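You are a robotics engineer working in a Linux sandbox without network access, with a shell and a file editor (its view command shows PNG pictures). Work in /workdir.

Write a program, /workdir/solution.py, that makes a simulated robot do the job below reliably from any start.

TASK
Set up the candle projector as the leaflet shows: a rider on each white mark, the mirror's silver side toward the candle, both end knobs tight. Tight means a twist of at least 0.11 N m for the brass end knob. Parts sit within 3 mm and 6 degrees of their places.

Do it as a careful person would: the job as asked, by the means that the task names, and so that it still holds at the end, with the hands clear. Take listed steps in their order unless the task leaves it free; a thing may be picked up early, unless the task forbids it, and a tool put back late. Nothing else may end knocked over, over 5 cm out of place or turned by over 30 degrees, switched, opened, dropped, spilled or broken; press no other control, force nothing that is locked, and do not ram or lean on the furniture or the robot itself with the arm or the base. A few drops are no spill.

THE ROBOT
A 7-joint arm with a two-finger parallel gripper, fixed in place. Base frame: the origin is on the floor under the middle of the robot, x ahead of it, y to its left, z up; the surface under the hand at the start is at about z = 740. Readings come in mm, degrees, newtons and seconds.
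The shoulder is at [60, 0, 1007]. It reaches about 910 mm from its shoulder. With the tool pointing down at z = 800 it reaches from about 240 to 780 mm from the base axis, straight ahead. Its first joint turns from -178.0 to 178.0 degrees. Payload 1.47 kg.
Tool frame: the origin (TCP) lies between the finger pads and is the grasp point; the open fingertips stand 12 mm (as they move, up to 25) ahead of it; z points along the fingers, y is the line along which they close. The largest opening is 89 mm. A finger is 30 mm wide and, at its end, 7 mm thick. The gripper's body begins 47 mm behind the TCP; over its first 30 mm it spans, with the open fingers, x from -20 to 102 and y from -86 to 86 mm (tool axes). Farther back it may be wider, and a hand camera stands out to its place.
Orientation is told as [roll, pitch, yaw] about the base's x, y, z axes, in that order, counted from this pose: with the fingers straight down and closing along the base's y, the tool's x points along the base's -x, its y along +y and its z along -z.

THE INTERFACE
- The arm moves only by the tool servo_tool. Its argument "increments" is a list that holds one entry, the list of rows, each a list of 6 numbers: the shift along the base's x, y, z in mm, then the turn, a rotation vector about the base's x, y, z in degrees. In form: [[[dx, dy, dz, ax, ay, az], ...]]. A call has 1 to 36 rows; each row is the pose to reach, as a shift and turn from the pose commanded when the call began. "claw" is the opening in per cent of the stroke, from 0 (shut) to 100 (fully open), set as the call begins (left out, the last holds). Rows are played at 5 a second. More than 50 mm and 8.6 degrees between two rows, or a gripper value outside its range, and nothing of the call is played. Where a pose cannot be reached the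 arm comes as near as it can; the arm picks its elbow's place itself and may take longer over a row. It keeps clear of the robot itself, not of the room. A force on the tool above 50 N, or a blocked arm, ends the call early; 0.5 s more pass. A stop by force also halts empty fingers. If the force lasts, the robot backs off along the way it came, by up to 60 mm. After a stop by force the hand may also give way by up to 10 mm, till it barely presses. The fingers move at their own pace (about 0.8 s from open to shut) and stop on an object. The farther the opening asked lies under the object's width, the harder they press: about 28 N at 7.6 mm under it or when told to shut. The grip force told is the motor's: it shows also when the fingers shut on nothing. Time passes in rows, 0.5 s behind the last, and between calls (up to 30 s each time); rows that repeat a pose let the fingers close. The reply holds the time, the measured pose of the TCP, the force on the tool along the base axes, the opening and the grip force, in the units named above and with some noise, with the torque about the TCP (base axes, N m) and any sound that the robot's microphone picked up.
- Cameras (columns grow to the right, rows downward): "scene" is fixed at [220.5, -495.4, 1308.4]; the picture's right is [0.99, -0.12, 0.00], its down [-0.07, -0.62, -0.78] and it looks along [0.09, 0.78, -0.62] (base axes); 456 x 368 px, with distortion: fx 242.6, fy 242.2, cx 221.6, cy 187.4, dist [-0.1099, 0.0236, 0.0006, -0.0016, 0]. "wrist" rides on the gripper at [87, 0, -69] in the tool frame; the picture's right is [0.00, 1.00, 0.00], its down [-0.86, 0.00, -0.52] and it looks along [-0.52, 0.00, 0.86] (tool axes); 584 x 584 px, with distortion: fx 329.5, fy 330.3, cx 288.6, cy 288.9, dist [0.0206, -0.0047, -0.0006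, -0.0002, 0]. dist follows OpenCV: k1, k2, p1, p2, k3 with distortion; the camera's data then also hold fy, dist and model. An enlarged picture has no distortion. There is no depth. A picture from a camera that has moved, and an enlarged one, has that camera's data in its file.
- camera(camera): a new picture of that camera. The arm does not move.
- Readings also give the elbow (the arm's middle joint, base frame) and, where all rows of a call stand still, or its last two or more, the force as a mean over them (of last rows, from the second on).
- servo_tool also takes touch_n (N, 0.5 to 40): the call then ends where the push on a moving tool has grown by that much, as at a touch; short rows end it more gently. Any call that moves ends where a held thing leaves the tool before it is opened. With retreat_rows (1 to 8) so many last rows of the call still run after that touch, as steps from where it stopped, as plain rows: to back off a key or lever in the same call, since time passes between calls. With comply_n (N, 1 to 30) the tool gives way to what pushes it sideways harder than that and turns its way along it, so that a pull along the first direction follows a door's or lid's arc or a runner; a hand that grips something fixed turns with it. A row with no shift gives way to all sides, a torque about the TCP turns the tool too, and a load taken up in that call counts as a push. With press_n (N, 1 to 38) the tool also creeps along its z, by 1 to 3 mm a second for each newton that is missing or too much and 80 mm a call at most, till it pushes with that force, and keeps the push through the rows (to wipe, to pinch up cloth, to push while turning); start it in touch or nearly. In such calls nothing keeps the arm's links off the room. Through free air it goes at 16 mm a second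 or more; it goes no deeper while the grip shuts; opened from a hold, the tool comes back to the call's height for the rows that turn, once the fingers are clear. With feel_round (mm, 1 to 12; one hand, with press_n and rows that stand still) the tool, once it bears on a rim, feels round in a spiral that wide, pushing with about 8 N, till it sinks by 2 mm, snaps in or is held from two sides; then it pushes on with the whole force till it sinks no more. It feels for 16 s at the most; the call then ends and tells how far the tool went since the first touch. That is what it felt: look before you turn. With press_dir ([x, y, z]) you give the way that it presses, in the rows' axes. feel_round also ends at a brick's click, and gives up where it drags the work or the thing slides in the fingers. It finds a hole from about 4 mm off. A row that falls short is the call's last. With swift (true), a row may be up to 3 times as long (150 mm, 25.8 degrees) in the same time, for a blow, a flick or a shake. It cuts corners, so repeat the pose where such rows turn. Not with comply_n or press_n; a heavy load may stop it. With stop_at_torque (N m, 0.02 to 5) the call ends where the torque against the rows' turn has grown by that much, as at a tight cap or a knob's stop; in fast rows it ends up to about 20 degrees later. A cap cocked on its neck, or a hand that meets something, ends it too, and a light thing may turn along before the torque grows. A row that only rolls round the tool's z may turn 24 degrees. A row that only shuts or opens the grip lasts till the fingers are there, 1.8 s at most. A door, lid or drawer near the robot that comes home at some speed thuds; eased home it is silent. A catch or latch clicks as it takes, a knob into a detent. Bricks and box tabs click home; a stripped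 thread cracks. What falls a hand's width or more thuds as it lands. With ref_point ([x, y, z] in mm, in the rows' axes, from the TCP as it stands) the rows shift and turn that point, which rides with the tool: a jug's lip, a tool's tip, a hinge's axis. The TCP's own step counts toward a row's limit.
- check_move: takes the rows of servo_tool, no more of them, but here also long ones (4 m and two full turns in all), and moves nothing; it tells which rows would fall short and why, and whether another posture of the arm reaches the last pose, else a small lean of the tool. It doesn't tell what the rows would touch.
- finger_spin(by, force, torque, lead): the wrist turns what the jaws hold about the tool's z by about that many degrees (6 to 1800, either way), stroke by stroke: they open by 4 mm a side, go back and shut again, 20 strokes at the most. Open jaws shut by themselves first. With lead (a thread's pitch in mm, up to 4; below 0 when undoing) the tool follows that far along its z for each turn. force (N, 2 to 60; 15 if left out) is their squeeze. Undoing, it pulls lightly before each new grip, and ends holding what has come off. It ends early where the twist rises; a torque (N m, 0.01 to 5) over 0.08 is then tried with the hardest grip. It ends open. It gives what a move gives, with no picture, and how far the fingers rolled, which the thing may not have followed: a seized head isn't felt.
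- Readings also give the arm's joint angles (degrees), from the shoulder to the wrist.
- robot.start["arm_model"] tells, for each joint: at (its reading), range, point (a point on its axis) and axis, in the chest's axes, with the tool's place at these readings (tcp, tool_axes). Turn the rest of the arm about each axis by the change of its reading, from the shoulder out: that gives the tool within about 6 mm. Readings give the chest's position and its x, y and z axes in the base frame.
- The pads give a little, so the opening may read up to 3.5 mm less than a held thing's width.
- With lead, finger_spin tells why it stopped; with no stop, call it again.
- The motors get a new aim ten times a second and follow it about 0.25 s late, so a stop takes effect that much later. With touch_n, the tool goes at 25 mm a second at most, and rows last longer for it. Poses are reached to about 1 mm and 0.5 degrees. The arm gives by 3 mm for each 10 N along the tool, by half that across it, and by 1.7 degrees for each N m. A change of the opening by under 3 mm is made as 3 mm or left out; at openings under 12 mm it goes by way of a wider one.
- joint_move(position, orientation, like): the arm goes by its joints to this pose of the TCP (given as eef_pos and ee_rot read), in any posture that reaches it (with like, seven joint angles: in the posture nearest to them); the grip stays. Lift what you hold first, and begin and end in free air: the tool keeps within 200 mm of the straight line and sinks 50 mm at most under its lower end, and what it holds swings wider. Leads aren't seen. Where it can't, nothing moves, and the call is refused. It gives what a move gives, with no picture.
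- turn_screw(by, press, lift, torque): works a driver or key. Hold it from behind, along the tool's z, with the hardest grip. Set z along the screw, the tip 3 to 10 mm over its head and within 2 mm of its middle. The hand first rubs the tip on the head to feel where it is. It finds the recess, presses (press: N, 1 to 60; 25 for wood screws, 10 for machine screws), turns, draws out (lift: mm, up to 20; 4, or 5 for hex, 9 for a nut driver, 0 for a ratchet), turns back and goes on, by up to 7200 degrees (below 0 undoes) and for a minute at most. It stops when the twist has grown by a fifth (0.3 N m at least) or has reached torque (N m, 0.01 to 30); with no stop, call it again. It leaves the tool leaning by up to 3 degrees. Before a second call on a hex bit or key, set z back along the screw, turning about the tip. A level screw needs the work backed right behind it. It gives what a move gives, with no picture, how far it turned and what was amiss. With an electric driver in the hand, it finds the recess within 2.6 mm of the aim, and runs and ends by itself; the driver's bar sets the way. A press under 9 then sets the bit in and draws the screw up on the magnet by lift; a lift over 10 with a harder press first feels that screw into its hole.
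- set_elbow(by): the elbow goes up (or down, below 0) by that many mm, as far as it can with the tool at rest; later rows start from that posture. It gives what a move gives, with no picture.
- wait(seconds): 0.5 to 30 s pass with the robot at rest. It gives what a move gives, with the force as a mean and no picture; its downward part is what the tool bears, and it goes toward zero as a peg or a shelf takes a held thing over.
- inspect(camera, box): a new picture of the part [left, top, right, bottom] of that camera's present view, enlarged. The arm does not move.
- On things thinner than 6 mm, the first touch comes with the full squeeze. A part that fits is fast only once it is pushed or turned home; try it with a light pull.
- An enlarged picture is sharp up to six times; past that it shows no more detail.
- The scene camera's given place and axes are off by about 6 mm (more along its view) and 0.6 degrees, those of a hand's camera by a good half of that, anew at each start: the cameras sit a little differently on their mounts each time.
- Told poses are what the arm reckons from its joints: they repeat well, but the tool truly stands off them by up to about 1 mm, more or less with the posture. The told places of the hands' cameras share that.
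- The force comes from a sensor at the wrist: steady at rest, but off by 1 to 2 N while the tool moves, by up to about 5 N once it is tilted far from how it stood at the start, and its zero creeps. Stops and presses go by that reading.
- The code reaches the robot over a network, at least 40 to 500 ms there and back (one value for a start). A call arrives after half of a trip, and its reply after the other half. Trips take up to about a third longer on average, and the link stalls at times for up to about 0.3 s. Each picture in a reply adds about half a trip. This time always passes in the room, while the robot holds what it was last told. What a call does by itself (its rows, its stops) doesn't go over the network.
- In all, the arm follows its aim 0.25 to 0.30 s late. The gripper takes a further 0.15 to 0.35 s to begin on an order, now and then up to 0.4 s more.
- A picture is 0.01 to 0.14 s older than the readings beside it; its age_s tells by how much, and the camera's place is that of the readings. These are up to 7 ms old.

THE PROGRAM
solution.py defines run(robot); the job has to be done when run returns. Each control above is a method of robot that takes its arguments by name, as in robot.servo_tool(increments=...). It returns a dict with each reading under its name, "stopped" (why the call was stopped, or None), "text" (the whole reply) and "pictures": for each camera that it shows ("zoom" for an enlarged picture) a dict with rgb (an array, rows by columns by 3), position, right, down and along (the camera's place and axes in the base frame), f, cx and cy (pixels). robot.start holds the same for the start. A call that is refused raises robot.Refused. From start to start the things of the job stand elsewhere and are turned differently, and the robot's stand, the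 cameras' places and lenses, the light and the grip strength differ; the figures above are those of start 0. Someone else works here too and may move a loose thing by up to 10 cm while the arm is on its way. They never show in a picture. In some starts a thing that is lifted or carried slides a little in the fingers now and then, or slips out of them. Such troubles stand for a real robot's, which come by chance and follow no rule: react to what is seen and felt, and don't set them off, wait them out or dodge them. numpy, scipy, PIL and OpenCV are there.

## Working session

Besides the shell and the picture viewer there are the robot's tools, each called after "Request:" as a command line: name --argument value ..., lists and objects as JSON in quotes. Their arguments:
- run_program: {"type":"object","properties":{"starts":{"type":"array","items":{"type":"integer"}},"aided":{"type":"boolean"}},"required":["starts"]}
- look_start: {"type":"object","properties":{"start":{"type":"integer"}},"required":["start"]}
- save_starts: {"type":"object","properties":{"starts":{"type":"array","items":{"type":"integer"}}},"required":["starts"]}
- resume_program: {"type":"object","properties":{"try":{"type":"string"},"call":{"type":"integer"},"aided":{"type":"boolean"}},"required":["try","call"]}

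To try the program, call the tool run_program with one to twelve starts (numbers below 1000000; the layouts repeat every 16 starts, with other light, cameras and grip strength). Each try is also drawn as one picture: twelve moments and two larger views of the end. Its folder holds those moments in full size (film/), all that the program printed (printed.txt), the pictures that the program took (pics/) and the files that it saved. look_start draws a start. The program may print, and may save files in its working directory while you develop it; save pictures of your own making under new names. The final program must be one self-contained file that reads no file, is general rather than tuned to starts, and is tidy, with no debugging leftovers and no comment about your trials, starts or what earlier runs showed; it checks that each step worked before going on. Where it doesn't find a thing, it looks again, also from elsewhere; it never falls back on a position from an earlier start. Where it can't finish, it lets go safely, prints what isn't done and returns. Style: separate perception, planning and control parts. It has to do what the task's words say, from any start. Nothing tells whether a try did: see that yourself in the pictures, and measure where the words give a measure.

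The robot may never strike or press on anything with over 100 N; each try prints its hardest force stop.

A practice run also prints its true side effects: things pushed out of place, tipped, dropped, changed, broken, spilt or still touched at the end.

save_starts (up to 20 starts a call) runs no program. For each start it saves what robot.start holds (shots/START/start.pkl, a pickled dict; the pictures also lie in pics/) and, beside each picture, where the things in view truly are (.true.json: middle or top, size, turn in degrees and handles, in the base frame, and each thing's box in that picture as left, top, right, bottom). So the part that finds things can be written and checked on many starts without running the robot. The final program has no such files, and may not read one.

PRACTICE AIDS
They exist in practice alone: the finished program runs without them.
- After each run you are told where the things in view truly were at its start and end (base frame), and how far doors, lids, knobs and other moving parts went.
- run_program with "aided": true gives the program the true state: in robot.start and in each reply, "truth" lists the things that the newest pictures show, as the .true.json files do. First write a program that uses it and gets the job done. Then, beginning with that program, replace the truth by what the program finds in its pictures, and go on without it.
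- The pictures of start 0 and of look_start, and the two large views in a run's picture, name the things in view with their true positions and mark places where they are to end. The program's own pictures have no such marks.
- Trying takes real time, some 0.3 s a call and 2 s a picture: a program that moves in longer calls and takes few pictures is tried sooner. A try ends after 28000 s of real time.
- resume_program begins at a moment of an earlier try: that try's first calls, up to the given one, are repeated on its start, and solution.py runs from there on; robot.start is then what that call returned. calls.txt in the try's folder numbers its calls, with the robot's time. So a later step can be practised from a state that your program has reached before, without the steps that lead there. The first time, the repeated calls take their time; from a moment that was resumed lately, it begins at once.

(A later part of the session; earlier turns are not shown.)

```bash
cd /workdir; cat src/a_geometry.py src/b_models.py
```

```text
"""Sets up the candle projector as its leaflet shows.

The file has six parts: geometry, models, perception, planning, control and the job itself.
Lengths are in mm, angles in degrees, poses are 4 x 4 matrices in the robot's base frame.
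"""
from dataclasses import dataclass, field
from functools import cache, cached_property
from itertools import product

import cv2
import numpy as np
from scipy.spatial.transform import Rotation


# ======================================================================================
# Geometry
# ======================================================================================

X, Y, Z = np.eye(3)
TOOL_DOWN = np.diag([-1.0, 1.0, -1.0])


class Trouble(Exception):
    """A step did not work out."""


def rot(vector):
    vector = np.array(vector, float)
    return Rotation.from_rotvec(vector.reshape(-1, 3), degrees=True).as_matrix().reshape(*vector.shape, 3)


def rot_vector(R):
    return Rotation.from_matrix(np.array(R).reshape(-1, 3, 3)).as_rotvec(degrees=True).reshape(np.shape(R)[:-1])


def pose(position=(0, 0, 0), R=np.eye(3)):
    position, R = np.asarray(position, float), np.asarray(R, float)
    T = np.zeros(np.broadcast_shapes(position.shape[:-1], R.shape[:-2]) + (4, 4))
    T[..., :3, :3], T[..., :3, 3], T[..., 3, 3] = R, position, 1
    return T


def turned(vector):
    return pose(R=rot(vector))


def twist(x):
    return pose(x[:3], rot(x[3:6]))


def untwist(T):
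    return np.concatenate([T[..., :3, 3], rot_vector(T[..., :3, :3])], axis=-1)


def inv(T):
    return np.linalg.inv(T)


def apply(T, points):
    return np.asarray(points) @ T[:3, :3].T + T[:3, 3]


def shifted(T, shift):
    return pose(shift) @ T


def turned_about(T, point, vector):
    return pose(point) @ turned(vector) @ pose(-np.asarray(point)) @ T


def norm(v):
    return np.linalg.norm(v, axis=-1)


def unit(v):
    return v / np.maximum(norm(v), 1e-9)[..., None]


def bearing(v):
    return np.degrees(np.arctan2(v[..., 1], v[..., 0]))


def wrapped(angle):
    return (angle + 180) % 360 - 180


def angle_between(a, b):
    return np.degrees(np.arccos(np.clip(np.sum(unit(a) * unit(b), axis=-1), -1, 1)))


def difference(A, B):
    """Shift and rotation vector, along the base's axes, that lead from pose A to pose B."""
    turn = rot_vector(B[..., :3, :3] @ np.swapaxes(A[..., :3, :3], -1, -2))
    return np.concatenate([B[..., :3, 3] - A[..., :3, 3], turn], axis=-1)


def line(A, B, step=40.0, turn_step=7.5):
    """Evenly spaced poses after A, up to and including B."""
    d = difference(A, B)
    n = int(np.ceil(max(norm(d[:3]) / step, norm(d[3:]) / turn_step, 1)))
    share = np.arange(1, n + 1)[:, None] / n
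    return pose(A[:3, 3] + share * d[:3], rot(share * d[3:]) @ A[:3, :3])


def grid(*axes):
    return np.array(list(product(*axes)), float)


def steps(reach, step):
    n = int(reach / step + 1e-6)
    return np.arange(-n, n + 1) * float(step)


@dataclass
class Boxes:
    """Oriented boxes: the poses of their middles and their half sizes."""
    poses: np.ndarray = field(default_factory=lambda: np.zeros((0, 4, 4)))
    halves: np.ndarray = field(default_factory=lambda: np.zeros((0, 3)))

    @staticmethod
    def spanning(*spans):
        spans = np.sort(np.array(spans, float), axis=2)
        return Boxes(pose(spans.mean(2)), (spans[..., 1] - spans[..., 0]) / 2)

    def __add__(self, other):
        return Boxes(np.concatenate([self.poses, other.poses]), np.concatenate([self.halves, other.halves]))

    def at(self, T):
        return Boxes(T @ self.poses, self.halves)

    def corners(self):
        offsets = grid(*[(-1, 1)] * 3)[None] * self.halves[:, None]
        return (offsets @ np.swapaxes(self.poses[:, :3, :3], 1, 2) + self.poses[:, None, :3, 3]).reshape(-1, 3)

    def distances(self, points):
        """For each box and point, how far the point lies outside the box (below 0: inside)."""
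        return (abs((points - self.poses[:, None, :3, 3]) @ self.poses[:, :3, :3]) - self.halves[:, None]).max(2)

    def hold(self, points, grow=0.0):
        return (self.distances(points) < grow).any(0)

    def near(self, point, distance):
        keep = self.distances(point[None])[:, 0] < distance
        return Boxes(self.poses[keep], self.halves[keep])

    def hide(self, eye, points, grow=0.0):
        """Tells for each point whether a box lies between it and the eye."""
        R, middle = self.poses[:, :3, :3], self.poses[:, None, :3, 3]
        start, ray = (points - middle) @ R, (eye - points) @ R + 1e-9
        size = self.halves[:, None] + grow
        a, b = (-size - start) / ray, (size - start) / ray
        return (np.maximum(np.minimum(a, b).max(2), 0) < np.minimum(np.maximum(a, b).min(2), 1)).any(0)

    def gaps(self, placings, others, far=30.0):
        """For each placing of these boxes, their least separation from the others (below 0: overlap)."""
        mine = placings[:, None] @ self.poses
        result = np.full(len(placings), far)
        extent = np.einsum('nkij,kj->nki', abs(mine[..., :3, :3]), self.halves)
        for T, b in zip(others.poses, others.halves):
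            apart = abs(mine[..., :3, 3] - T[:3, 3]) - extent - abs(T[:3, :3]) @ b
            n, k = np.nonzero(apart.max(2) < far)
            if len(n):
                np.minimum.at(result, n, separation(inv(T) @ mine[n, k], self.halves[k], b))
        return result


def separation(T, a, b):
    """Widest gap along any separating axis between boxes a, placed at T, and an axis-aligned box b."""
    own = np.swapaxes(T[:, :3, :3], 1, 2)
    mixed = np.cross(own[:, :, None], np.eye(3)).reshape(-1, 9, 3)
    axes = np.concatenate([own, np.broadcast_to(np.eye(3), own.shape), mixed], axis=1)
    usable = norm(axes) > 0.05
    axes = unit(axes)
    reach = np.einsum('nij,nj->ni', abs(axes @ T[:, :3, :3]), a) + abs(axes) @ b
    return np.where(usable, abs(np.einsum('nij,nj->ni', axes, T[:, :3, 3])) - reach, -1e9).max(1)


class Kinematics:
    """The arm's chain of joints, solved for postures with the elbow up."""
    WRIST_GUESSES = ((0, 60), (80, 70), (-80, 70), (0, -30))
    LOW = np.array([-160, -100, -175, 41, -140, -80, -162])
    HIGH = np.array([160, 100, 175, 172, 140, 150, 162])

    def __init__(self, start):
        model = start['arm_model']
        chest = pose(start['chest position'], np.array(start['chest axes']).T)
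        self.rest = np.array(model['at'])
        self.points = apply(chest, model['point'])
        self.axes = unit(np.array(model['axis']) @ chest[:3, :3].T)
        self.tool = chest @ pose(model['tcp'], rot(rot_vector(np.array(model['tool_axes']).T)))
        self.shoulder = self.points[0]

    def forward(self, joints):
        """Tool poses, and a point on and the direction of each joint's axis."""
        T, points, axes = pose(np.zeros((len(joints), 3))), [], []
        for point, axis, angles in zip(self.points, self.axes, (joints - self.rest).T):
            points.append(T[:, :3, :3] @ point + T[:, :3, 3])
            axes.append(T[:, :3, :3] @ axis)
            R = rot(np.outer(angles, axis))
            T = T @ pose(point - R @ point, R)
        return T @ self.tool, np.stack(points, 1), np.stack(axes, 1)

    def follow(self, targets, joints, rounds=14):
        """Postures for the targets near the given ones, and whether each is within the joints' comfort."""
        joints = np.array(np.broadcast_to(joints, (len(targets), 7)), float)
        joints[:, 2] = 0
        weights = np.array([1, 1, 1, 4, 4, 4.0])
        for _ in range(rounds):
            T, points, axes = self.forward(joints)
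            error = difference(T, targets) * weights
            J = np.concatenate([np.radians(np.cross(axes, T[:, None, :3, 3] - points)), axes], axis=2) * weights
            J[:, 2] = 0
            step = np.linalg.solve(J @ np.swapaxes(J, 1, 2) + 0.01 * np.eye(7), J @ error[..., None])[..., 0]
            joints += step * np.minimum(1, 30 / (abs(step).max(1, keepdims=True) + 1e-9))
            joints[:, 3] = np.clip(joints[:, 3], 30, 180)
        reached = norm(difference(self.forward(joints)[0], targets) * weights) < 1
        return joints, reached & (joints >= self.LOW).all(1) & (joints <= self.HIGH).all(1)

    def solve(self, targets):
        """The easiest posture for each target and its strain, which is infinite where there is none."""
        best, strain = np.zeros((len(targets), 7)), np.full(len(targets), np.inf)
        facing = bearing(targets[:, :3, 3] - self.shoulder)
        for roll, bend in self.WRIST_GUESSES:
            todo = np.nonzero(np.isinf(strain) | (abs(best[:, 4]) > 90))[0]
            if not len(todo):
                break
            joints = np.tile([0, 10.0, 0, 110, roll, bend, 0], (len(todo), 1))
            joints[:, 0] = facing[todo]
            T, _, axes = self.forward(joints)
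            joints[:, 6] = np.sum(difference(T, targets[todo])[:, 3:] * axes[:, 6], axis=1)
            joints, _ = self.follow(targets[todo], joints)
            joints, good = self.follow(targets[todo], wrapped(joints), rounds=2)
            found = np.where(good, self.strain(joints), np.inf)
            better = found < strain[todo]
            best[todo[better]], strain[todo[better]] = joints[better], found[better]
        return best, strain

    def strain(self, joints):
        room = np.minimum(joints - self.LOW, self.HIGH - joints)
        return (np.clip(1 - room / 20, 0, 1) ** 2).sum(-1) + (joints[..., 4] / 120) ** 2


# ======================================================================================
# Models of the kit and of the hand
# ======================================================================================
# A part's frame has its origin under its foot, z up, and x along the rail once it is fitted.

class Shape:
    """A rigid thing made of boxes and upright cylinders, with points sampled on its edges and faces."""

    def __init__(self, spacing=2.5):
        self.spacing = spacing
        self.boxes, self.cylinders, self.edge_rows, self.face_rows = Boxes(), [], [], []

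    def add_edge(self, points, tangents, normal_a, normal_b, rounding=0.0, shade=0.0):
        """shade is +1 or -1 for a marking that is brighter or darker on the left of its tangent."""
        columns = [np.broadcast_to(c, np.shape(points)) for c in (points, tangents, normal_a, normal_b)]
        self.edge_rows.append(np.hstack(columns + [np.tile([rounding, shade], (len(points), 1))]))

    def add_segment(self, a, b, *look):
        n = max(int(norm(b - a) / self.spacing), 2)
        self.add_edge(a + np.outer((np.arange(n) + 1) / (n + 1), b - a), unit(b - a), *look)

    def add_face(self, points, normals, painted=True):
        self.face_rows.append(np.hstack([points, np.broadcast_to(normals, points.shape),
                                         np.full((len(points), 1), painted)]))

    def box(self, half_x, half_y, bottom, top, rounding=0.5, x=0.0, y=0.0):
        middle, half = np.array([x, y, (bottom + top) / 2]), np.array([half_x, half_y, (top - bottom) / 2])
        self.boxes += Boxes(pose([middle]), half[None])
        for k in range(3):
            u, v, w = np.roll(np.eye(3), -k, axis=0)
            for a, b in product((-1, 1), repeat=2):
                centre = middle + (a * v + b * w) * half
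                self.add_segment(centre - u * half, centre + u * half, a * v, b * w, rounding)
            spread = grid(*[np.linspace(-1, 1, int(d @ half / self.spacing) + 4)[1:-1] for d in (v, w)])
            for a in (-1, 1):
                self.add_face(middle + (a * u + spread @ [v, w]) * half, a * u)
        return self

    def circle(self, radius):
        n = max(int(2 * np.pi * radius / self.spacing * 1.5), 12)
        return rot(np.outer(np.arange(n) * 360 / n, Z)) @ X

    def cylinder(self, radius, bottom, top, rounding=0.2, x=0.0):
        self.cylinders.append((x * X, radius, bottom, top))
        out = self.circle(radius)
        for height, up in ((bottom, -Z), (top, Z)):
            self.add_edge(x * X + radius * out + height * Z, np.cross(Z, out), up, out, rounding)
            self.add_face(x * X + max(radius - 1.5, 0) * out[::2] + height * Z, up)
        for height in np.arange(bottom + 2, top - 1, 2 * self.spacing):
            self.add_face(x * X + radius * out[::2] + height * Z, out[::2])
        return self

    def rectangle(self, half_x, half_y, height, shade, x=0.0, y=0.0):
        corners = np.array([(x + a * half_x, y + b * half_y, height) for a, b in ((-1, -1), (1, -1), (1, 1), (-1, 1))])
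        for a, b in zip(corners, np.roll(corners, -1, axis=0)):
            self.add_segment(a, b, Z, Z, 0.0, shade)
        return self

    def ring(self, radius, centre, normal):
        """The rim of a round hole or window."""
        out = self.circle(radius) @ (np.eye(3) if normal[2] else np.array([Y, Z, X]))
        self.add_edge(centre + radius * out, np.cross(normal, out), normal, normal)
        self.face_rows = [rows[(rows[:, 3:6] @ normal < 0.9) | (norm(rows[:, :3] - centre) > radius + 0.4)]
                          for rows in self.face_rows]
        return self

    def window(self, side):
        """The round pane in a frame's side, which does not have the frame's colour."""
        centre = np.array([4 * side, 0, 40.5])
        self.ring(20, centre, side * X).add_face(centre + grid((0,), steps(9, 3), steps(9, 3)), side * X, False)
        return self

    @cached_property
    def edges(self):
        """Edge samples, less those where two pieces of the shape meet."""
        rows = np.vstack(self.edge_rows)
        return rows[~self.contains(rows[:, :3] + 0.3 * rows[:, 6:9]) & ~self.contains(rows[:, :3] + 0.3 * rows[:, 9:12])
                    | self.contains(rows[:, :3] + 0.3 * (rows[:, 6:9] + rows[:, 9:12]))]

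    @cached_property
    def faces(self):
        return np.random.default_rng(0).permutation(np.vstack(self.face_rows))

    @cached_property
    def bulk(self):
        """Boxes that enclose the shape."""
        spans = [((c[0] - r, c[0] + r), (-r, r), (bottom, top)) for c, r, bottom, top in self.cylinders]
        return self.boxes + Boxes.spanning(*spans) if spans else self.boxes

    @cached_property
    def middle(self):
        return (self.edges[:, :3].min(0) + self.edges[:, :3].max(0)) / 2

    @cached_property
    def radius(self):
        return norm(self.edges[:, :3] - self.middle).max()

    def contains(self, points):
        inside = (abs(points - self.boxes.poses[:, None, :3, 3]) < self.boxes.halves[:, None] + 0.01).all(2).any(0)
        for centre, radius, bottom, top in self.cylinders:
            inside |= (norm((points - centre)[:, :2]) < radius + 0.01) & (points[:, 2] > bottom) & (points[:, 2] < top)
        return inside

    def hides(self, eye, points, grow=-0.45):
        hidden, ray = self.boxes.hide(eye, points, grow), eye - points + 1e-9
        for centre, radius, bottom, top in self.cylinders:
            flat = (points - centre)[:, :2]
            a, b = np.sum(ray[:, :2] ** 2, 1), np.sum(ray[:, :2] * flat, 1)
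            root = np.sqrt(np.maximum(b * b - a * (np.sum(flat ** 2, 1) - (radius + grow) ** 2), 0))
            low, high = np.sort((np.array([[bottom - grow], [top + grow]]) - points[:, 2]) / ray[:, 2], axis=0)
            hidden |= np.maximum(np.maximum((-b - root) / a, low), 0) < np.minimum(np.minimum((root - b) / a, high), 1)
        return hidden

    def contour(self, eye, stride=1):
        """Edge points seen from the eye: places, tangents, shades, and outward directions for those on the outline."""
        rows = self.edges[::stride]
        points, tangents, a, b, (rounding, shade) = *np.split(rows[:, :12], 4, axis=1), rows[:, 12:].T
        sight = unit(eye - points)
        facing_a, facing_b = np.sum(a * sight, 1), np.sum(b * sight, 1)
        across = unit(np.cross(tangents, sight))
        outward = across * (np.sign(np.sum(across * (a + b), 1)) * (np.minimum(facing_a, facing_b) < 0.04))[:, None]
        points = points + rounding[:, None] * (np.where(outward.any(1)[:, None], outward, unit(a + b)) - a - b)
        rows = [np.hstack([points, tangents, outward, shade[:, None]])[np.maximum(facing_a, facing_b) > 0.15]]
        for centre, radius, bottom, top in self.cylinders:
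            flat = (eye - centre)[:2]
            if norm(flat) > 1.5 * radius and top - bottom > 4:
                heights = np.linspace(bottom + 1.5, top - 1.5, int(1.5 * (top - bottom) / self.spacing / stride))
                for side in (-1, 1):
                    out = rot(Z * (bearing(flat) + side * np.degrees(np.arccos(radius / norm(flat))))) @ X
                    rows.append(np.hstack([centre + radius * out + np.outer(heights, Z),
                                           np.tile([*Z, *out, 0], (len(heights), 1))]))
        rows = np.vstack(rows)
        rows = rows[~self.hides(eye, rows[:, :3])]
        beyond = rows[:, :3] + 1.2 * rows[:, 6:9]
        rows[self.hides(eye, beyond + 0.5 * (beyond - eye), 0.0), 6:9] = 0
        return rows[:, :3], rows[:, 3:6], rows[:, 9], rows[:, 6:9]

    def surface(self, eye, stride=1):
        """Face points seen from the eye, their normals, and which of them have the thing's colour."""
        rows = self.faces[::stride]
        rows = rows[np.sum(rows[:, 3:6] * unit(eye - rows[:, :3]), 1) > 0.3]
        rows = rows[~self.hides(eye, rows[:, :3])]
        return rows[:, :3], rows[:, 3:6], rows[:, 6] > 0


RAIL_TOP, STUD_TOP, STUD_X = 34.0, 45.0, 229.0
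MARKS_X = (np.arange(6) - 2.5) * 72.0
TRAY_TOP = 24.0


def with_marks(shape):
    for x in MARKS_X:
        shape.rectangle(20.1, 17.6, RAIL_TOP, 1, x=x)
    return shape


def rail_shape():
    """The red foot lies toward -x."""
    shape = with_marks(Shape(5.0).box(245, 20, 14, RAIL_TOP, 1.0))
    for x in (-STUD_X, STUD_X):
        shape.box(16, 55, 0, 14, 1.5, x=x).cylinder(2.9, RAIL_TOP, STUD_TOP, 0.8, x=x)
    return shape


def rider_shape():
    shape = Shape().box(20, 28, 12, 32).rectangle(5.7, 5.7, 32, -1)
    return shape.box(20, 3.75, 0, 12, y=24.25).box(20, 3.75, 0, 12, y=-24.25)


def holder_shape():
    return Shape().box(9, 29, 36, 53).cylinder(8, 16, 36).box(5, 5, 0, 16, 0.3).rectangle(4.4, 25.5, 53, -1)


def cup_shape():
    shape = Shape().cylinder(11.4, 40.5, 52).cylinder(16, 39, 40.5).cylinder(7.9, 16, 39).box(5, 5, 0, 16, 0.3)
    return shape.ring(9.0, 52 * Z, Z)


def knob_shape():
    return Shape().cylinder(12.85, 5, 18).cylinder(7, 0, 5).ring(3.4, 18 * Z, Z).ring(3.4, 0 * Z, -Z)


def candle_shape():
    shape = Shape().cylinder(7.9, 0, 36, 1.0).cylinder(0.7, 36, 42, 0.0)
    shape.face_rows = shape.face_rows[:-3]
    return shape


def mirror_shape():
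    """The silver side is the +x side."""
    return Shape().box(4, 25, 0, 68, 0.8).window(1)


def frame_shape():
    return mirror_shape().window(-1)


def screen_shape():
    return Shape().box(3, 34, 18, 76, 0.8).box(4, 25, 0, 18, 0.8)


@dataclass(frozen=True)
class Paint:
    """A range of hue, saturation and brightness, counted against the rail's white marks.
    A finish that mirrors its surroundings shows its own colour only where it faces up."""
    hue: float
    hue_reach: float
    saturation: tuple
    brightness: tuple = (0.15, 9)
    mirrors: bool = False

    def share(self, hsv):
        hue, saturation, brightness = np.moveaxis(hsv, -1, 0)
        inside = np.minimum.reduce([(self.hue_reach - abs(wrapped(hue - self.hue))) / 4,
                                    (saturation - self.saturation[0]) / 0.08, (self.saturation[1] - saturation) / 0.08,
                                    (brightness - self.brightness[0]) / 0.1, (self.brightness[1] - brightness) / 0.1])
        return np.clip(inside + 0.5, 0, 1).astype(np.float32)


WOOD = Paint(36, 9, (0.2, 0.5))
BRASS = Paint(42, 12, (0.48, 2))
WHITE = Paint(0, 360, (-1, 0.22), (0.45, 9))
ALUMINIUM = Paint(0, 360, (-1, 0.2), (0.45, 9), mirrors=True)

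UPRIGHT, UPSIDE_DOWN, ON_FACE, ON_BACK, ON_SIDE = (0, 0, 0), (180, 0, 0), (0, 90, 0), (0, -90, 0), (90, 0, 0)


@dataclass(frozen=True)
class Grip:
    """Two opposite faces to take a part by: their bearing from its y axis, distance, half breadth and heights."""
    turn: float
    width: float
    half_breadth: float
    bottom: float
    top: float
    cost: float = 0.0


@dataclass(frozen=True, eq=False)
class Kind:
    """A kind of part. symmetry is the turn about its z that leaves it the same (0 if it is round),
    sunk how deep it stands in its hole in a tray, and rests the turns in which it can lie still."""
    name: str
    shape: Shape
    paint: Paint
    symmetry: float
    sunk: float
    rests: tuple
    grips: tuple

    def resting(self, rest):
        """The pose in which it rests on the plane z = 0, with its middle above the origin."""
        R = rot(rest)
        x, y, _ = R @ self.shape.middle
        return pose((-x, -y, -(self.shape.edges[:, :3] @ R[2]).min()), R)

    def yaws(self, rest):
        period = self.symmetry if rest in (UPRIGHT, UPSIDE_DOWN) else 360
        return np.arange(0, max(period, 1), 10.0 if self.shape.radius > 25 else 15.0)

    def variants(self, T):
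        """All poses that look the same as T."""
        return T @ turned(np.outer(np.arange(0, 360, self.symmetry or 15), Z))


def plate(name, shape, paint, symmetry=180, grips=(Grip(0, 50, 4, 22, 68), Grip(90, 8, 25, 56, 68, 2.0))):
    rests = (UPRIGHT, ON_FACE, ON_SIDE, UPSIDE_DOWN) + ((ON_BACK,) if symmetry > 180 else ())
    return Kind(name, shape, paint, symmetry, 17, rests, grips)


RIDER = Kind('rider', rider_shape(), ALUMINIUM, 180, 0, (UPRIGHT, UPSIDE_DOWN, ON_FACE, ON_SIDE),
             (Grip(0, 56, 20, 6, 32), Grip(90, 40, 28, 12, 32, 0.5)))
KNOB = Kind('end knob', knob_shape(), BRASS, 0, 0, (UPRIGHT, UPSIDE_DOWN, ON_FACE), (Grip(0, 26, 0, 5, 18),))
HOLDER = Kind('slotted holder', holder_shape(), Paint(0, 360, (-1, 0.6), (-1, 0.34)), 180, 16,
              (UPRIGHT, ON_FACE, UPSIDE_DOWN, (124, 0, 0)), (Grip(0, 58, 9, 36, 53), Grip(90, 18, 29, 36, 53, 0.3)))
CUP = Kind('candle holder', cup_shape(), BRASS, 90, 16, (UPRIGHT, (0, 74, 0), UPSIDE_DOWN, (0, 110, 0)),
           (Grip(0, 23, 0, 41, 52),))
CANDLE = Kind('candle', candle_shape(), BRASS, 0, 17, (UPRIGHT, ON_FACE), (Grip(0, 16, 0, 14, 36),))
MIRROR = plate('mirror', mirror_shape(), Paint(235, 25, (0.25, 2)), 360)
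CONDENSER = plate('green condenser', frame_shape(), Paint(112, 38, (0.28, 2)))
SLIDE = plate('arrow slide', frame_shape(), Paint(51, 8, (0.5, 2)))
OBJECTIVE = plate('red objective', frame_shape(), Paint(3, 16, (0.42, 2)))
SCREEN = plate('white screen', screen_shape(), WHITE, grips=(Grip(0, 68, 3, 22, 76), Grip(90, 6, 34, 45, 76, 1.0)))

KIT = {HOLDER: 5, MIRROR: 1, CONDENSER: 1, OBJECTIVE: 1, SLIDE: 1, CUP: 1, KNOB: 2, CANDLE: 1, RIDER: 6, SCREEN: 1}
LEAFLET = ((HOLDER, MIRROR), (CUP, CANDLE), (HOLDER, CONDENSER), (HOLDER, SLIDE), (HOLDER, OBJECTIVE), (HOLDER, SCREEN))

MARKS = with_marks(Shape(5.0))
RAIL = rail_shape()
TRAYS = [Shape(8.0).box(half_length, 85, 0, TRAY_TOP) for half_length in (210, 200)]

HAND_STROKE = 88.7


def tip_depth(opening):
    """How far the fingertips stand ahead of the tool's origin."""
    return float(np.interp(opening, (26, 40, 55, 70, HAND_STROKE), (25, 24, 21.8, 18.6, 11.6)))


def finger_boxes(opening):
    tip, spans = tip_depth(opening), []
    for side in (-1, 1):
        for half_x, inner, outer, near, far in ((15, 0, 7, 0, 41), (9.5, 0, 13, 10, 41), (14, 1, 24, 39, 56),
                                                (12, 4, 38, 49, 66), (8, 20, 50, 56, 90)):
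            spans.append(((-half_x, half_x), side * (opening / 2 + np.array([inner, outer])), (tip - far, tip - near)))
    return Boxes.spanning(*spans)


PALM = Boxes.spanning(((-26, 26), (-52, 52), (-85, -47)), ((-38, 38), (-52, 52), (-160, -85)))
HAND_BACK = Boxes.spanning(((-57, -30), (-19, 19), (-123, -82)), ((70, 112), (-18, 18), (-102, -60)),
                           ((30, 80), (-10, 10), (-128, -85)), ((-48, 48), (-48, 48), (-295, -160)))


def hand_boxes(opening):
    return finger_boxes(opening) + PALM + HAND_BACK


@dataclass(eq=False)
class Part:
    """A part on the bench. Its pose is None while it is in the hand or lost; a lost one was last at its trace.
    shunned are the tool poses in which taking it failed, and sure tells that it was just seen from several sides."""
    kind: Kind
    pose: np.ndarray = None
    fitted: bool = False
    trace: np.ndarray = None
    shunned: list = field(default_factory=list)
    sure: bool = False

    @property
    def middle(self):
        return apply(self.pose, self.kind.shape.middle)

    def lose(self, trace):
        self.pose, self.fitted, self.trace, self.shunned = None, False, trace, []


@dataclass(eq=False)
class Seat:
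    """A place for a part of some kind: on the rail, or in the part of another seat. offset is the part's pose there,
    depth how far it sinks in on its way to it, and thread how much of that way it is screwed."""
    kind: Kind
    name: str
    offset: np.ndarray
    depth: float
    under: 'Seat' = None
    thread: float = 0.0
    part: Part = None
    tight: bool = False
    failures: int = 0

    @property
    def done(self):
        return self.part is not None and (self.tight or not self.thread)


def seats_of_leaflet():
    """All seats, in the order in which they are filled."""
    knobs = [Seat(KNOB, f'the knob at the {end} foot', pose((x, 0, RAIL_TOP)), 11, thread=6.3)
             for end, x in (('red', -STUD_X), ('black', STUD_X))]
    riders = [Seat(RIDER, f'the rider on mark {n}', pose((x, 0, RAIL_TOP - 12)), 12) for n, x in enumerate(MARKS_X, 1)]
    holders = [Seat(kind, f'the {kind.name} on mark {n}', pose(16.3 * Z), 16, rider)
               for n, ((kind, _), rider) in enumerate(zip(LEAFLET, riders), 1)]
    inserts = [Seat(kind, f'the {kind.name}', pose((40 if kind is CANDLE else 41) * Z), 12, holder)
               for (_, kind), holder in zip(LEAFLET, holders)]
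    return knobs + riders + holders + inserts


@dataclass
class Scene:
    """What is known of the bench, and of the hand's camera."""
    table: float
    mount: np.ndarray
    shoulder: np.ndarray
    white: np.ndarray = None
    rail: np.ndarray = None
    trays: list = field(default_factory=list)
    parts: list = field(default_factory=list)

    @property
    def bench(self):
        """A level frame under the rail's middle, with x pointing away from the robot."""
        across = self.rail[:3, 1]
        return pose(self.rail[:3, 3], rot(Z * bearing(across * np.sign(across @ (self.rail[:3, 3] - self.shoulder)))))

    def part_boxes(self, *without):
        return sum((p.kind.shape.bulk.at(p.pose) for p in self.parts if p.pose is not None and p not in without), Boxes())

    def solids(self, *without):
        fixtures = self.trays + ([] if self.rail is None else [(RAIL, self.rail)])
        return sum((shape.bulk.at(T) for shape, T in fixtures), self.part_boxes(*without))

    def obstacles(self, *without):
        """The solids, the table, and the room behind the rail where the leaflet leans."""
        boxes = self.solids(*without) + Boxes.spanning(((-1500, 1500), (-1500, 1500), (self.table - 50, self.table)))
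        if self.rail is not None:
            boxes += Boxes.spanning(((0, 400), (-400, 400), (0, 330))).at(self.bench @ pose(70 * X, rot(25 * Y)))
        return boxes

    def region(self, centre=None, reach=0.0, cell=4.0):
        """A level grid of points around a centre, or else over the whole bench before the rail."""
        xs, ys = (np.arange(-420, 70, cell), steps(660, cell)) if centre is None else (steps(reach, cell),) * 2
        frame = self.bench if centre is None else pose((*centre[:2], self.table))
        return apply(frame, grid(xs, ys, (0,))).reshape(len(xs), len(ys), 3)

    def on_tray(self, points, margin=0.0):
        inside = np.zeros(len(points), bool)
        for shape, T in self.trays:
            inside |= (abs(apply(inv(T), points)[:, :2]) < shape.boxes.halves[0, :2] + margin).all(1)
        return inside

    def ceiling(self, path, reach=130.0):
        """A height that clears everything near the path, things not seen included."""
        corners = self.solids().corners()
        near = norm(corners[:, None, :2] - np.reshape(path, (-1, 3))[:, :2]).min(1) < reach
        return max(self.table + 85, corners[near, 2].max(initial=0) + 15)

    def goal(self, seat):
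        return (self.rail if seat.under is None else seat.under.part.pose) @ seat.offset

    def misfit(self, seat):
        """The shift and turn of a seat's part from its place, along the axes of the place."""
        goal = self.goal(seat)
        places = seat.kind.variants(goal)
        nearest = places[norm(difference(places, seat.part.pose)[:, 3:]).argmin()]
        shift = seat.part.middle - apply(nearest, seat.kind.shape.middle)
        turn = difference(nearest, seat.part.pose)[3:] @ goal[:3, :3] * (1, 1, seat.kind.symmetry > 0)
        return shift @ goal[:3, :3], turn

    def move_rail(self, rail):
        for part in self.parts:
            if part.fitted:
                part.pose = rail @ inv(self.rail) @ part.pose
        self.rail = rail
```

```bash
cd /workdir; cat src/c_perception.py
```

```text
# ======================================================================================
# Perception
# ======================================================================================

def camera_pose(picture):
    axes = np.array([picture['right'], picture['down'], picture['along']]).T
    return pose(picture['position'], rot(rot_vector(axes)))


def sample(image, pixels):
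    """Reads the image at a table of pixel positions; outside the image it gives 0."""
    return cv2.remap(image, np.ascontiguousarray(pixels, np.float32), None, cv2.INTER_LINEAR)


@dataclass
class Match:
    """Model edge points, and how far along their normals the nearest edges in the pictures lie."""
    points: np.ndarray
    normals: np.ndarray
    gaps: np.ndarray
    strengths: np.ndarray
    errors: np.ndarray

    @staticmethod
    def joined(matches):
        return Match(*[np.concatenate(column) for column in zip(*[vars(m).values() for m in matches])])

    def slopes(self, frame):
        """How the gaps close under a shift and turn of the points in the given frame."""
        R = frame[:3, :3]
        return np.hstack([self.normals @ R, np.radians(np.cross(self.points - frame[:3, 3], self.normals)) @ R])

    def support(self):
        """The share of the points that lie on an edge."""
        return float(np.sum(self.strengths * (abs(self.gaps) < 1.3 * self.errors)) / max(len(self.gaps), 20))


class View:
    """A picture, the place of its camera, and the hand that may stand in front of it."""

    def __init__(self, picture, place, tool=None, opening=0.0, white=None):
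        self.rgb, self.place, self.tool, self.white, self.paints = picture['rgb'], place, tool, white, {}
        self.focus = np.array([picture['f'], picture.get('fy', picture['f'])])
        self.centre = np.array([picture['cx'], picture['cy']])
        self.distortion = np.array(picture.get('dist', np.zeros(5)))
        self.size = np.array(self.rgb.shape[1::-1])
        self.hand = Boxes() if tool is None else (finger_boxes(opening) + PALM).at(tool)

    @property
    def eye(self):
        return self.place[:3, 3]

    @cached_property
    def smooth(self):
        return cv2.GaussianBlur(self.rgb.astype(np.float32), (0, 0), 0.9)

    @cached_property
    def gradients(self):
        return [cv2.Scharr(self.smooth, cv2.CV_32F, *way) / 32 for way in ((1, 0), (0, 1))]

    @cached_property
    def grain(self):
        """The size of a gradient that is mere noise."""
        return max(float(np.percentile(np.hypot(*[norm(g[::4, ::4]) for g in self.gradients]), 35)), 0.35)

    @cached_property
    def edge_maps(self):
        """For each of eight directions, how near each pixel is to an edge that runs that way."""
        maps = []
        for angle in np.radians(np.arange(8) * 22.5):
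            c, s, (gx, gy) = np.float32(np.cos(angle)), np.float32(np.sin(angle)), self.gradients
            clean = norm(c * gy - s * gx) - 1.5 * norm(c * gx + s * gy) - self.grain
            spread = cv2.dilate(np.clip(clean / (4 * self.grain), 0, 1), np.ones((2, 2)))
            maps.append((255 * cv2.GaussianBlur(spread, (0, 0), 1.2)).astype(np.uint8))
        return np.array(maps)

    def painted(self, paint):
        """How far each pixel has the paint's colour."""
        if paint not in self.paints:
            self.paints[paint] = paint.share(cv2.cvtColor(self.smooth / np.float32(self.white), cv2.COLOR_RGB2HSV))
        return self.paints[paint]

    def blobs(self, paint, radius, known):
        """Bright where an unknown thing of this colour and about this many pixels in radius stands out."""
        unknown = self.clear_of(known) * self.free
        colour = self.painted(paint) * unknown
        outline = cv2.dilate(colour, np.ones((5, 5))) * unknown * self.edge_maps.max(0) / np.float32(255)
        core, edges, around = [cv2.GaussianBlur(image, (0, 0), width * radius)
                               for image, width in ((colour, 0.3), (outline, 0.55), (colour, 1.0))]
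        return core * edges * (1 - 0.8 * around)

    def clear_of(self, boxes):
        mask = np.ones(self.rgb.shape[:2], np.uint8)
        for corners in boxes.corners().reshape(-1, 8, 3):
            if ((corners - self.eye) @ self.place[:3, 2]).min() > 5:
                cv2.fillConvexPoly(mask, cv2.convexHull(np.rint(self.project(corners)).astype(np.int32)), 0)
        return cv2.erode(mask, np.ones((7, 7)))

    @cached_property
    def free(self):
        return self.clear_of(self.hand)

    def project(self, points):
        local = (points - self.eye) @ self.place[:3, :3]
        x, y = np.moveaxis(local[..., :2] / np.maximum(local[..., 2:], 1e-3), -1, 0)
        k1, k2, p1, p2, k3 = self.distortion
        r = np.minimum(x * x + y * y, 2.5)
        gain = 1 + r * (k1 + r * (k2 + r * k3))
        x, y = np.clip(x, -9, 9), np.clip(y, -9, 9)
        bent = np.stack([x * gain + 2 * p1 * x * y + p2 * (r + 2 * x * x),
                         y * gain + 2 * p2 * x * y + p1 * (r + 2 * y * y)], axis=-1)
        return bent * self.focus + self.centre

    def frames(self, points, margin=4.0):
        pixels = self.project(points)
        return ((pixels > margin) & (pixels < self.size - 1 - margin)).all(-1)

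    def covers(self, points, margin=4.0):
        """Which of these points, all well beyond the hand, are in the picture."""
        seen = self.frames(points, margin)
        columns, rows = self.project(points[seen]).astype(int).T
        seen[seen] = self.free[rows, columns]
        return seen

    def sees(self, points, blockers=Boxes()):
        seen = self.frames(points)
        seen[seen] = ~(self.hand.hide(self.eye, points[seen], 0.5) | blockers.hide(self.eye, points[seen], -0.5))
        return seen

    def contour(self, shape, T, blockers=Boxes(), stride=1):
        points, tangents, shades, outward = shape.contour(apply(inv(T), self.eye), stride)
        points, R = apply(T, points), T[:3, :3]
        seen = self.sees(points, blockers)
        return points[seen], tangents[seen] @ R.T, shades[seen], outward[seen] @ R.T

    def match(self, shape, T, reach, blockers=Boxes()):
        """Looks for edges within reach of the shape's contour."""
        points, tangents, shades, _ = self.contour(shape, T, blockers)
        if not len(points):
            return Match(points, points, shades, shades, shades)
        normals = unit(np.cross(self.eye - points, tangents))
        pixels = self.project(points)
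        along = unit(self.project(points + 0.1 * tangents) - pixels)
        across = along[:, ::-1] * (1, -1)
        scale = np.sum((self.project(points + 0.1 * normals) - pixels) * across, 1) / 0.1
        span = max(reach * np.median(scale), 2.0)
        offsets = steps(span + 1.5, 0.5)
        spots = pixels[:, None] + offsets[:, None] * across[:, None]
        gx, gy = [sum(sample(g, spots + k * along[:, None]) for k in (-1.5, 0, 1.5)) / 3 for g in self.gradients]
        rise, stray = [gx * d[:, None, :1] + gy * d[:, None, 1:] for d in (across, along)]
        height = norm(rise)
        clean = np.maximum(height - norm(stray) - self.grain, 0) * (rise.sum(2) * shades[:, None] >= 0)
        peaks = (height[:, 1:-1] >= height[:, :-2]) & (height[:, 1:-1] >= height[:, 2:])
        merit = peaks * np.sqrt(clean[:, 1:-1]) * np.exp(-1.2 * (offsets[1:-1] / span) ** 2)
        n, k = np.arange(len(points)), merit.argmax(1) + 1
        before, top, after = height[n, k - 1], height[n, k], height[n, k + 1]
        offset = offsets[k] + 0.25 * np.clip((before - after) / np.minimum(before - 2 * top + after, -1e-6), -1, 1)
        strengths = np.minimum(clean[n, k] / (2.5 * self.grain), 1) * (merit[n, k - 1] > 0)
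        return Match(points, normals, offset / scale, strengths, 0.3 + 0.6 / scale)

    def likeness(self, kind, T, blockers, shifts=np.zeros((1, 2)), stride=1):
        """For each level shift of the pose, how well the edges, the colour inside and the colour outside agree."""
        points, tangents, _, outward = self.contour(kind.shape, T, blockers, stride)
        faces, normals, painted = kind.shape.surface(apply(inv(T), self.eye), stride ** 2)
        faces = apply(T, faces)
        seen = self.sees(faces, blockers) & (normals @ T[2, :3] > (0.6 if kind.paint.mirrors else -1))
        groups = [points, faces[seen & painted], np.vstack([(points + 3 * outward)[outward.any(1)], faces[seen & ~painted]])]
        if min(map(len, groups)) < 3:
            return None
        here, *moved = self.project(np.vstack(groups) + np.array([0 * X, X, Y])[:, None])
        pixels = np.clip(np.rint(here + np.tensordot(shifts, moved - here, 1)).astype(int), 0, self.size - 1)
        on, inside, outside = np.split(pixels @ (1, self.size[0]), np.cumsum([len(g) for g in groups[:2]]), axis=1)
        ways = np.rint(bearing(self.project(points + tangents) - here[:len(points)]) / 22.5).astype(int) % 8
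        colour = self.painted(kind.paint).ravel()
        return np.array([self.edge_maps.reshape(8, -1)[ways, on].mean(1) / 255,
                         colour[inside].mean(1), 1 - colour[outside].mean(1)]).T

    def plan(self, image, xs, ys, height):
        """The image laid out on a level plane, rows along x, and where the plane is in view."""
        points = np.stack(np.broadcast_arrays(xs[:, None], ys, height), axis=-1)
        return sample(image, self.project(points)), self.covers(points)


def robust_step(slopes, match, reach, state, slack):
    """The change of state that closes most gaps, held back by a prior of the given width."""
    step = np.zeros(len(state))
    for _ in range(4):
        misses = (match.gaps - slopes @ step) / np.maximum(match.errors, reach / 2)
        weights = match.strengths / match.errors ** 2 / (1 + 2 * misses ** 2) ** 2 / 4
        information = slopes.T @ (slopes * weights[:, None]) + np.diag(1 / slack ** 2)
        step = np.linalg.solve(information, slopes.T @ (weights * match.gaps) - state / slack ** 2)
    return step


def narrowing(reach):
    return np.append(np.geomspace(reach, 0.8, 5), 0.8)


def fit(shape, T, views, slack, reach=3.0, blockers=Boxes(), axes=np.eye(3)):
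    """Refines a pose on the edges in the views; slack is how far it may shift and turn along the axes."""
    frame, state = pose(apply(T, shape.middle), axes), np.zeros(6)
    for span in narrowing(reach):
        now = frame @ twist(state) @ inv(frame) @ T
        match = Match.joined([view.match(shape, now, span, blockers) for view in views])
        step = robust_step(match.slopes(frame), match, span, state, np.array(slack, float))
        state = state + step
    return frame @ twist(state) @ inv(frame) @ T, match.support()


def best_fit(shape, starts, views, slack, reach, blockers=Boxes(), axes=np.eye(3), enough=0.88):
    """Fits from one start after the other, until one fit has enough support."""
    best = (starts[0], 0.0)
    for T in starts:
        result = fit(shape, T, views, slack, reach, blockers, axes)
        if result[1] > best[1] + 0.01:
            best = result
        if best[1] > enough:
            break
    return best


def locate_resting(scene, part, view, slack=(4, 4, 0.7, 1, 1, 8)):
    """Corrects the pose of a part on the bench or on the rail; gives how well the picture bears it out."""
    starts = [turned_about(shifted(part.pose, (x, y, 0)), part.middle, Z * yaw)
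              for x, y, yaw in ((0, 0, 0), (4, 0, 0), (-4, 0, 0), (0, 4, 0), (0, -4, 0), (0, 0, 10), (0, 0, -10))]
    T, support = best_fit(part.kind.shape, starts, [view], slack, 3.0, scene.solids(part).near(part.middle, 200))
    if support > 0.5:
        part.pose = T
    return support


def locate_held(kind, held, view, spin=False):
    """A part's pose in the hand, where it may have slid or swung between the pads, and the support for that.
    With spin, its turn about its own axis is not known yet."""
    T, across = view.tool @ held, view.tool[:3, 1]
    axes = np.column_stack([unit(np.cross(across, T[:3, 2])), across, T[:3, 2]])
    pads, down = apply(view.tool, 12 * Z), unit(across * across[2] - Z)
    slack = (2.5, 0.5, 2.5, 0.5, 4, 8 if spin else 0.5)
    if spin:
        starts = T @ turned(np.outer(np.arange(0, kind.symmetry, 15), Z))
        T, _ = best_fit(kind.shape, starts, [view], slack, 2.0, axes=axes, enough=1)
    slips = sorted(grid(np.arange(0, 17, 4), steps(24, 8)), key=lambda slip: slip[0] + abs(slip[1]))
    starts = [shifted(turned_about(T, pads, swing * across), slide * down) for slide, swing in slips]
    T, support = best_fit(kind.shape, starts, [view], slack, 2.5, axes=axes, enough=0.8)
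    return inv(view.tool) @ T, support


def calibrate(views, mount, rail, reach):
    """Fits the hand camera's mount and the rail's pose together to the rail's marks in several views."""
    frame, state = pose(apply(rail, MARKS.middle)), np.zeros(12)
    slack = np.array([6, 6, 6, 1, 1, 1, 20, 20, 2 if len(views) < 3 else 10, 0.2, 0.2, 3])
    for span in narrowing(reach):
        now = frame @ twist(state[6:]) @ inv(frame) @ rail
        matches = [view.match(MARKS, now, span) for view in views]
        slopes = np.vstack([np.hstack([-m.slopes(view.place), m.slopes(frame)]) for view, m in zip(views, matches)])
        match = Match.joined(matches)
        state = state + robust_step(slopes, match, span, state, slack)
        for view in views:
            view.place = view.tool @ mount @ twist(state[:6])
    return mount @ twist(state[:6]), frame @ twist(state[6:]) @ inv(frame) @ rail, match.support()


def spot_rail(view, table, around=np.zeros(3), reach=900.0, cell=4.0):
    """Finds the row of six white marks on a dark beam; the red foot tells which way it lies."""
    xs, ys = around[0] + steps(reach, cell), around[1] + steps(reach, cell)
    colours, seen = view.plan(view.smooth, xs, ys, table + RAIL_TOP)
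    light = cv2.blur(np.log(colours.min(2) + 10), (3, 3))
    light = np.where(seen, light, np.nan).astype(np.float32)
    marks = grid(MARKS_X, (-10, 10))
    gaps = grid(np.append(MARKS_X - 36, MARKS_X[-1] + 36), (-10, 10))
    border = int(230 / cell)
    padded, n = np.pad(light, border, constant_values=np.nan), len(xs)
    best = (0.0, None)
    for yaw in np.arange(0, 180, 1.5):
        R = rot(Z * yaw)
        bright, dark = [np.array([padded[i:i + n, j:j + n] for i, j in
                                  np.rint(spots @ R[:2, :2].T / cell).astype(int) + border]) for spots in (marks, gaps)]
        score = np.nan_to_num(bright.min(0) - dark.max(0) + 0.3 * (bright.mean(0) - dark.mean(0)))
        i, j = np.unravel_index(score.argmax(), score.shape)
        if score[i, j] > best[0]:
            best = (score[i, j], pose((xs[i], ys[j], table), R))
    if best[0] < 0.45:
        return None
    rail, _ = fit(MARKS, best[1], [view], (20, 20, 0.1, 0.1, 0.1, 4), reach=10)
    feet = [apply(rail, grid((x - 8, x, x + 8), (-46, -38, 38, 46), (14,))) for x in (-STUD_X, STUD_X)]
    redness = [np.mean(colour[..., 0] - colour[..., 1]) for colour in
               (sample(view.smooth, view.project(foot)[None]) for foot in feet)]
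    if abs(redness[0] - redness[1]) < 10:
        return None
    return rail if redness[0] > redness[1] else rail @ turned(Z * 180)


def white_of(views, rail):
    marks = apply(rail, grid(MARKS_X, (-8, 8), (RAIL_TOP,)))
    seen = [(view, marks[view.sees(marks)]) for view in views]
    return np.median(np.vstack([sample(v.smooth, v.project(spots)[None])[0] for v, spots in seen if len(spots)]), axis=0)


def spot_trays(views, scene, cell=4.0):
    """Fits the two wooden trays' rectangles to the wood-coloured ground."""
    reach = steps(720, cell)
    middle = apply(scene.bench, -170 * X)
    plans = [view.plan(view.painted(WOOD), middle[0] + reach, middle[1] + reach, scene.table + TRAY_TOP) for view in views]
    wood = np.max([share * seen for share, seen in plans], axis=0)
    centre, options = (len(reach) - 1) / 2, []
    for shape in TRAYS:
        size = np.rint(2 * shape.boxes.halves[0, 1::-1] / cell).astype(int) // 2 * 2 + 1
        peaks = []
        for yaw in np.arange(0, 180, 1.5):
            level = cv2.warpAffine(wood, cv2.getRotationMatrix2D((centre, centre), -yaw, 1), wood.shape)
            inner, outer = [cv2.boxFilter(level, -1, tuple(size + rim), normalize=False) for rim in (0, 6)]
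            score = (2.5 * inner - 1.5 * outer) / size.prod()
            for i, j in np.argwhere((score > 0.45) & (score == cv2.dilate(score, np.ones((41, 41))))):
                R = rot(Z * yaw)
                peaks.append((score[i, j], pose([*middle[:2], scene.table] + R @ [reach[i], reach[j], 0], R)))
        for _, T in apart(peaks, 150)[:2]:
            T, support = fit(shape, T, views, (10, 10, 0.3, 0.1, 0.1, 3), reach=12)
            options.append((support, T, shape))
    return [(shape, T) for _, T, shape in apart(options, 150)[:2]]


def apart(options, distance, point=np.zeros(3)):
    """Options (score, pose, ...) from the best down, less those that lie near a better one."""
    kept = []
    for option in sorted(options, key=lambda o: -o[0]):
        if all(norm(apply(option[1], point) - apply(other[1], point)) > distance for other in kept):
            kept.append(option)
    return kept


class Search:
    """Looks for parts in a set of views, by their colour and their edges."""
    RESTING = (3, 3, 0.7, 0.5, 0.5, 8)
    SURE, LIKELY = 0.6, 0.42

    def __init__(self, scene, views):
        self.scene, self.views = scene, views

    def best_views(self, point, most):
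        clear = [view for view in self.views if view.covers(point[None], 22)[0]]
        return sorted(clear, key=lambda view: norm(view.eye - point))[:most]

    def stances(self, kind, rests):
        """The ways to rest at the origin: the rest, the pose, and whether that is on a tray."""
        return [(rest, shifted(kind.resting(rest), (self.scene.table + level) * Z), level > 0) for rest in rests
                for level in {0.0, TRAY_TOP, TRAY_TOP - kind.sunk * (rest == UPRIGHT)}]

    def seeds(self, kind, rests, region):
        """Places in the region, best first, where the views agree on something of the kind's colour and size."""
        scene, spots = self.scene, region.reshape(-1, 3).copy()
        on_tray, best = scene.on_tray(spots), np.zeros(len(spots))
        known = scene.part_boxes() + RAIL.bulk.at(scene.rail)
        images = [view.blobs(kind.paint, kind.shape.radius, known) for view in self.views]
        heights = {(round(apply(T, kind.shape.middle)[2] / 4) * 4, tray) for _, T, tray in self.stances(kind, rests)}
        for height, tray in heights:
            spots[:, 2] = max(height, scene.table + tray * (TRAY_TOP + 6))
            total, count = np.zeros(len(spots)), np.zeros(len(spots))
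            for view, image in zip(self.views, images):
                seen = view.covers(spots, 12)
                total += seen * np.log(sample(image, view.project(spots).reshape(*region.shape[:2], 2)).ravel() + 0.01)
                count += seen
            score = np.exp(total / np.maximum(count, 1)) * count / (count + 0.5) * (on_tray == tray)
            best = np.maximum(best, score)
        table = best.reshape(region.shape[:2]).astype(np.float32)
        peaks = np.nonzero((best > 0.015) & (table == cv2.dilate(table, np.ones((7, 7)))).ravel())[0]
        return spots[peaks[np.argsort(-best[peaks])]] * (1, 1, 0)

    def guesses(self, kind, rests, seed):
        """The best pose near the seed for each way of resting."""
        scene, found = self.scene, []
        shifts = grid(*[steps(0.3 * kind.shape.radius + 4, 2)] * 2)
        near, stride = scene.solids().near(seed + scene.table * Z, 100), 1 + (kind.shape.radius > 25)
        for rest, start, tray in self.stances(kind, rests):
            middle = apply(start, kind.shape.middle) + seed
            spots = np.column_stack([middle[:2] + shifts, np.full(len(shifts), middle[2] + 5 * tray)])
            allowed = shifts[(scene.on_tray(spots) == tray) & ~near.hold(spots, 1.0)]
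            views, best = self.best_views(middle, 3) if len(allowed) else [], (0, None)
            for yaw in kind.yaws(rest) if views else ():
                T = pose(seed, rot(Z * yaw)) @ start
                scores = merit([view.likeness(kind, T, near, allowed, stride) for view in views])
                if scores.max() > best[0]:
                    best = (scores.max(), shifted(T, (*allowed[scores.argmax()], 0)))
            found.append(best)
        return [T for score, T in found if score > max(0.25, 0.75 * max(score for score, _ in found))]

    def confirm(self, kind, T, slack=RESTING):
        """Refines a guess; gives its score and its pose."""
        middle = apply(T, kind.shape.middle)
        near, views = self.scene.solids().near(middle, 130), self.best_views(middle, 4)
        if not views:
            return 0.0, T
        T, _ = fit(kind.shape, T, views, slack, 3.0, near)
        return merit([view.likeness(kind, T, near) for view in views])[0], T

    def find(self, parts, rests, region, tries=25):
        """Gives poses to as many of these parts, all of one kind, as can be seen in the region."""
        kind, missing, doubtful = parts[0].kind, list(parts), []
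        for seed in self.seeds(kind, rests, region):
            taken = any(norm((p.middle - seed)[:2]) < 0.4 * p.kind.shape.radius + 5
                        for p in self.scene.parts if p.pose is not None)
            if taken or RAIL.bulk.at(self.scene.rail).hold([seed + (self.scene.table + 14) * Z], 6)[0]:
                continue
            score, T = max([self.confirm(kind, T) for T in self.guesses(kind, rests, seed)] + [(0.0, None)],
                           key=lambda option: option[0])
            if score > self.SURE and self.vacant(kind, T):
                missing.pop().pose = T
            else:
                doubtful, tries = doubtful + [(score, T)], tries - 1
            if not missing or not tries:
                break
        for score, T in sorted(doubtful, key=lambda option: -option[0]):
            if missing and score > self.LIKELY and self.vacant(kind, T):
                missing.pop().pose = T

    def vacant(self, kind, T):
        return kind.shape.bulk.gaps(T[None], self.scene.part_boxes())[0] > -7


def merit(likenesses):
    """One score, from 0 to 1, out of what several views tell."""
    known = [marks for marks in likenesses if marks is not None]
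    edges, inside, outside = np.mean(known, axis=0).T if known else np.zeros((3, 1))
    return edges * inside * (0.6 + 0.4 * outside)
```

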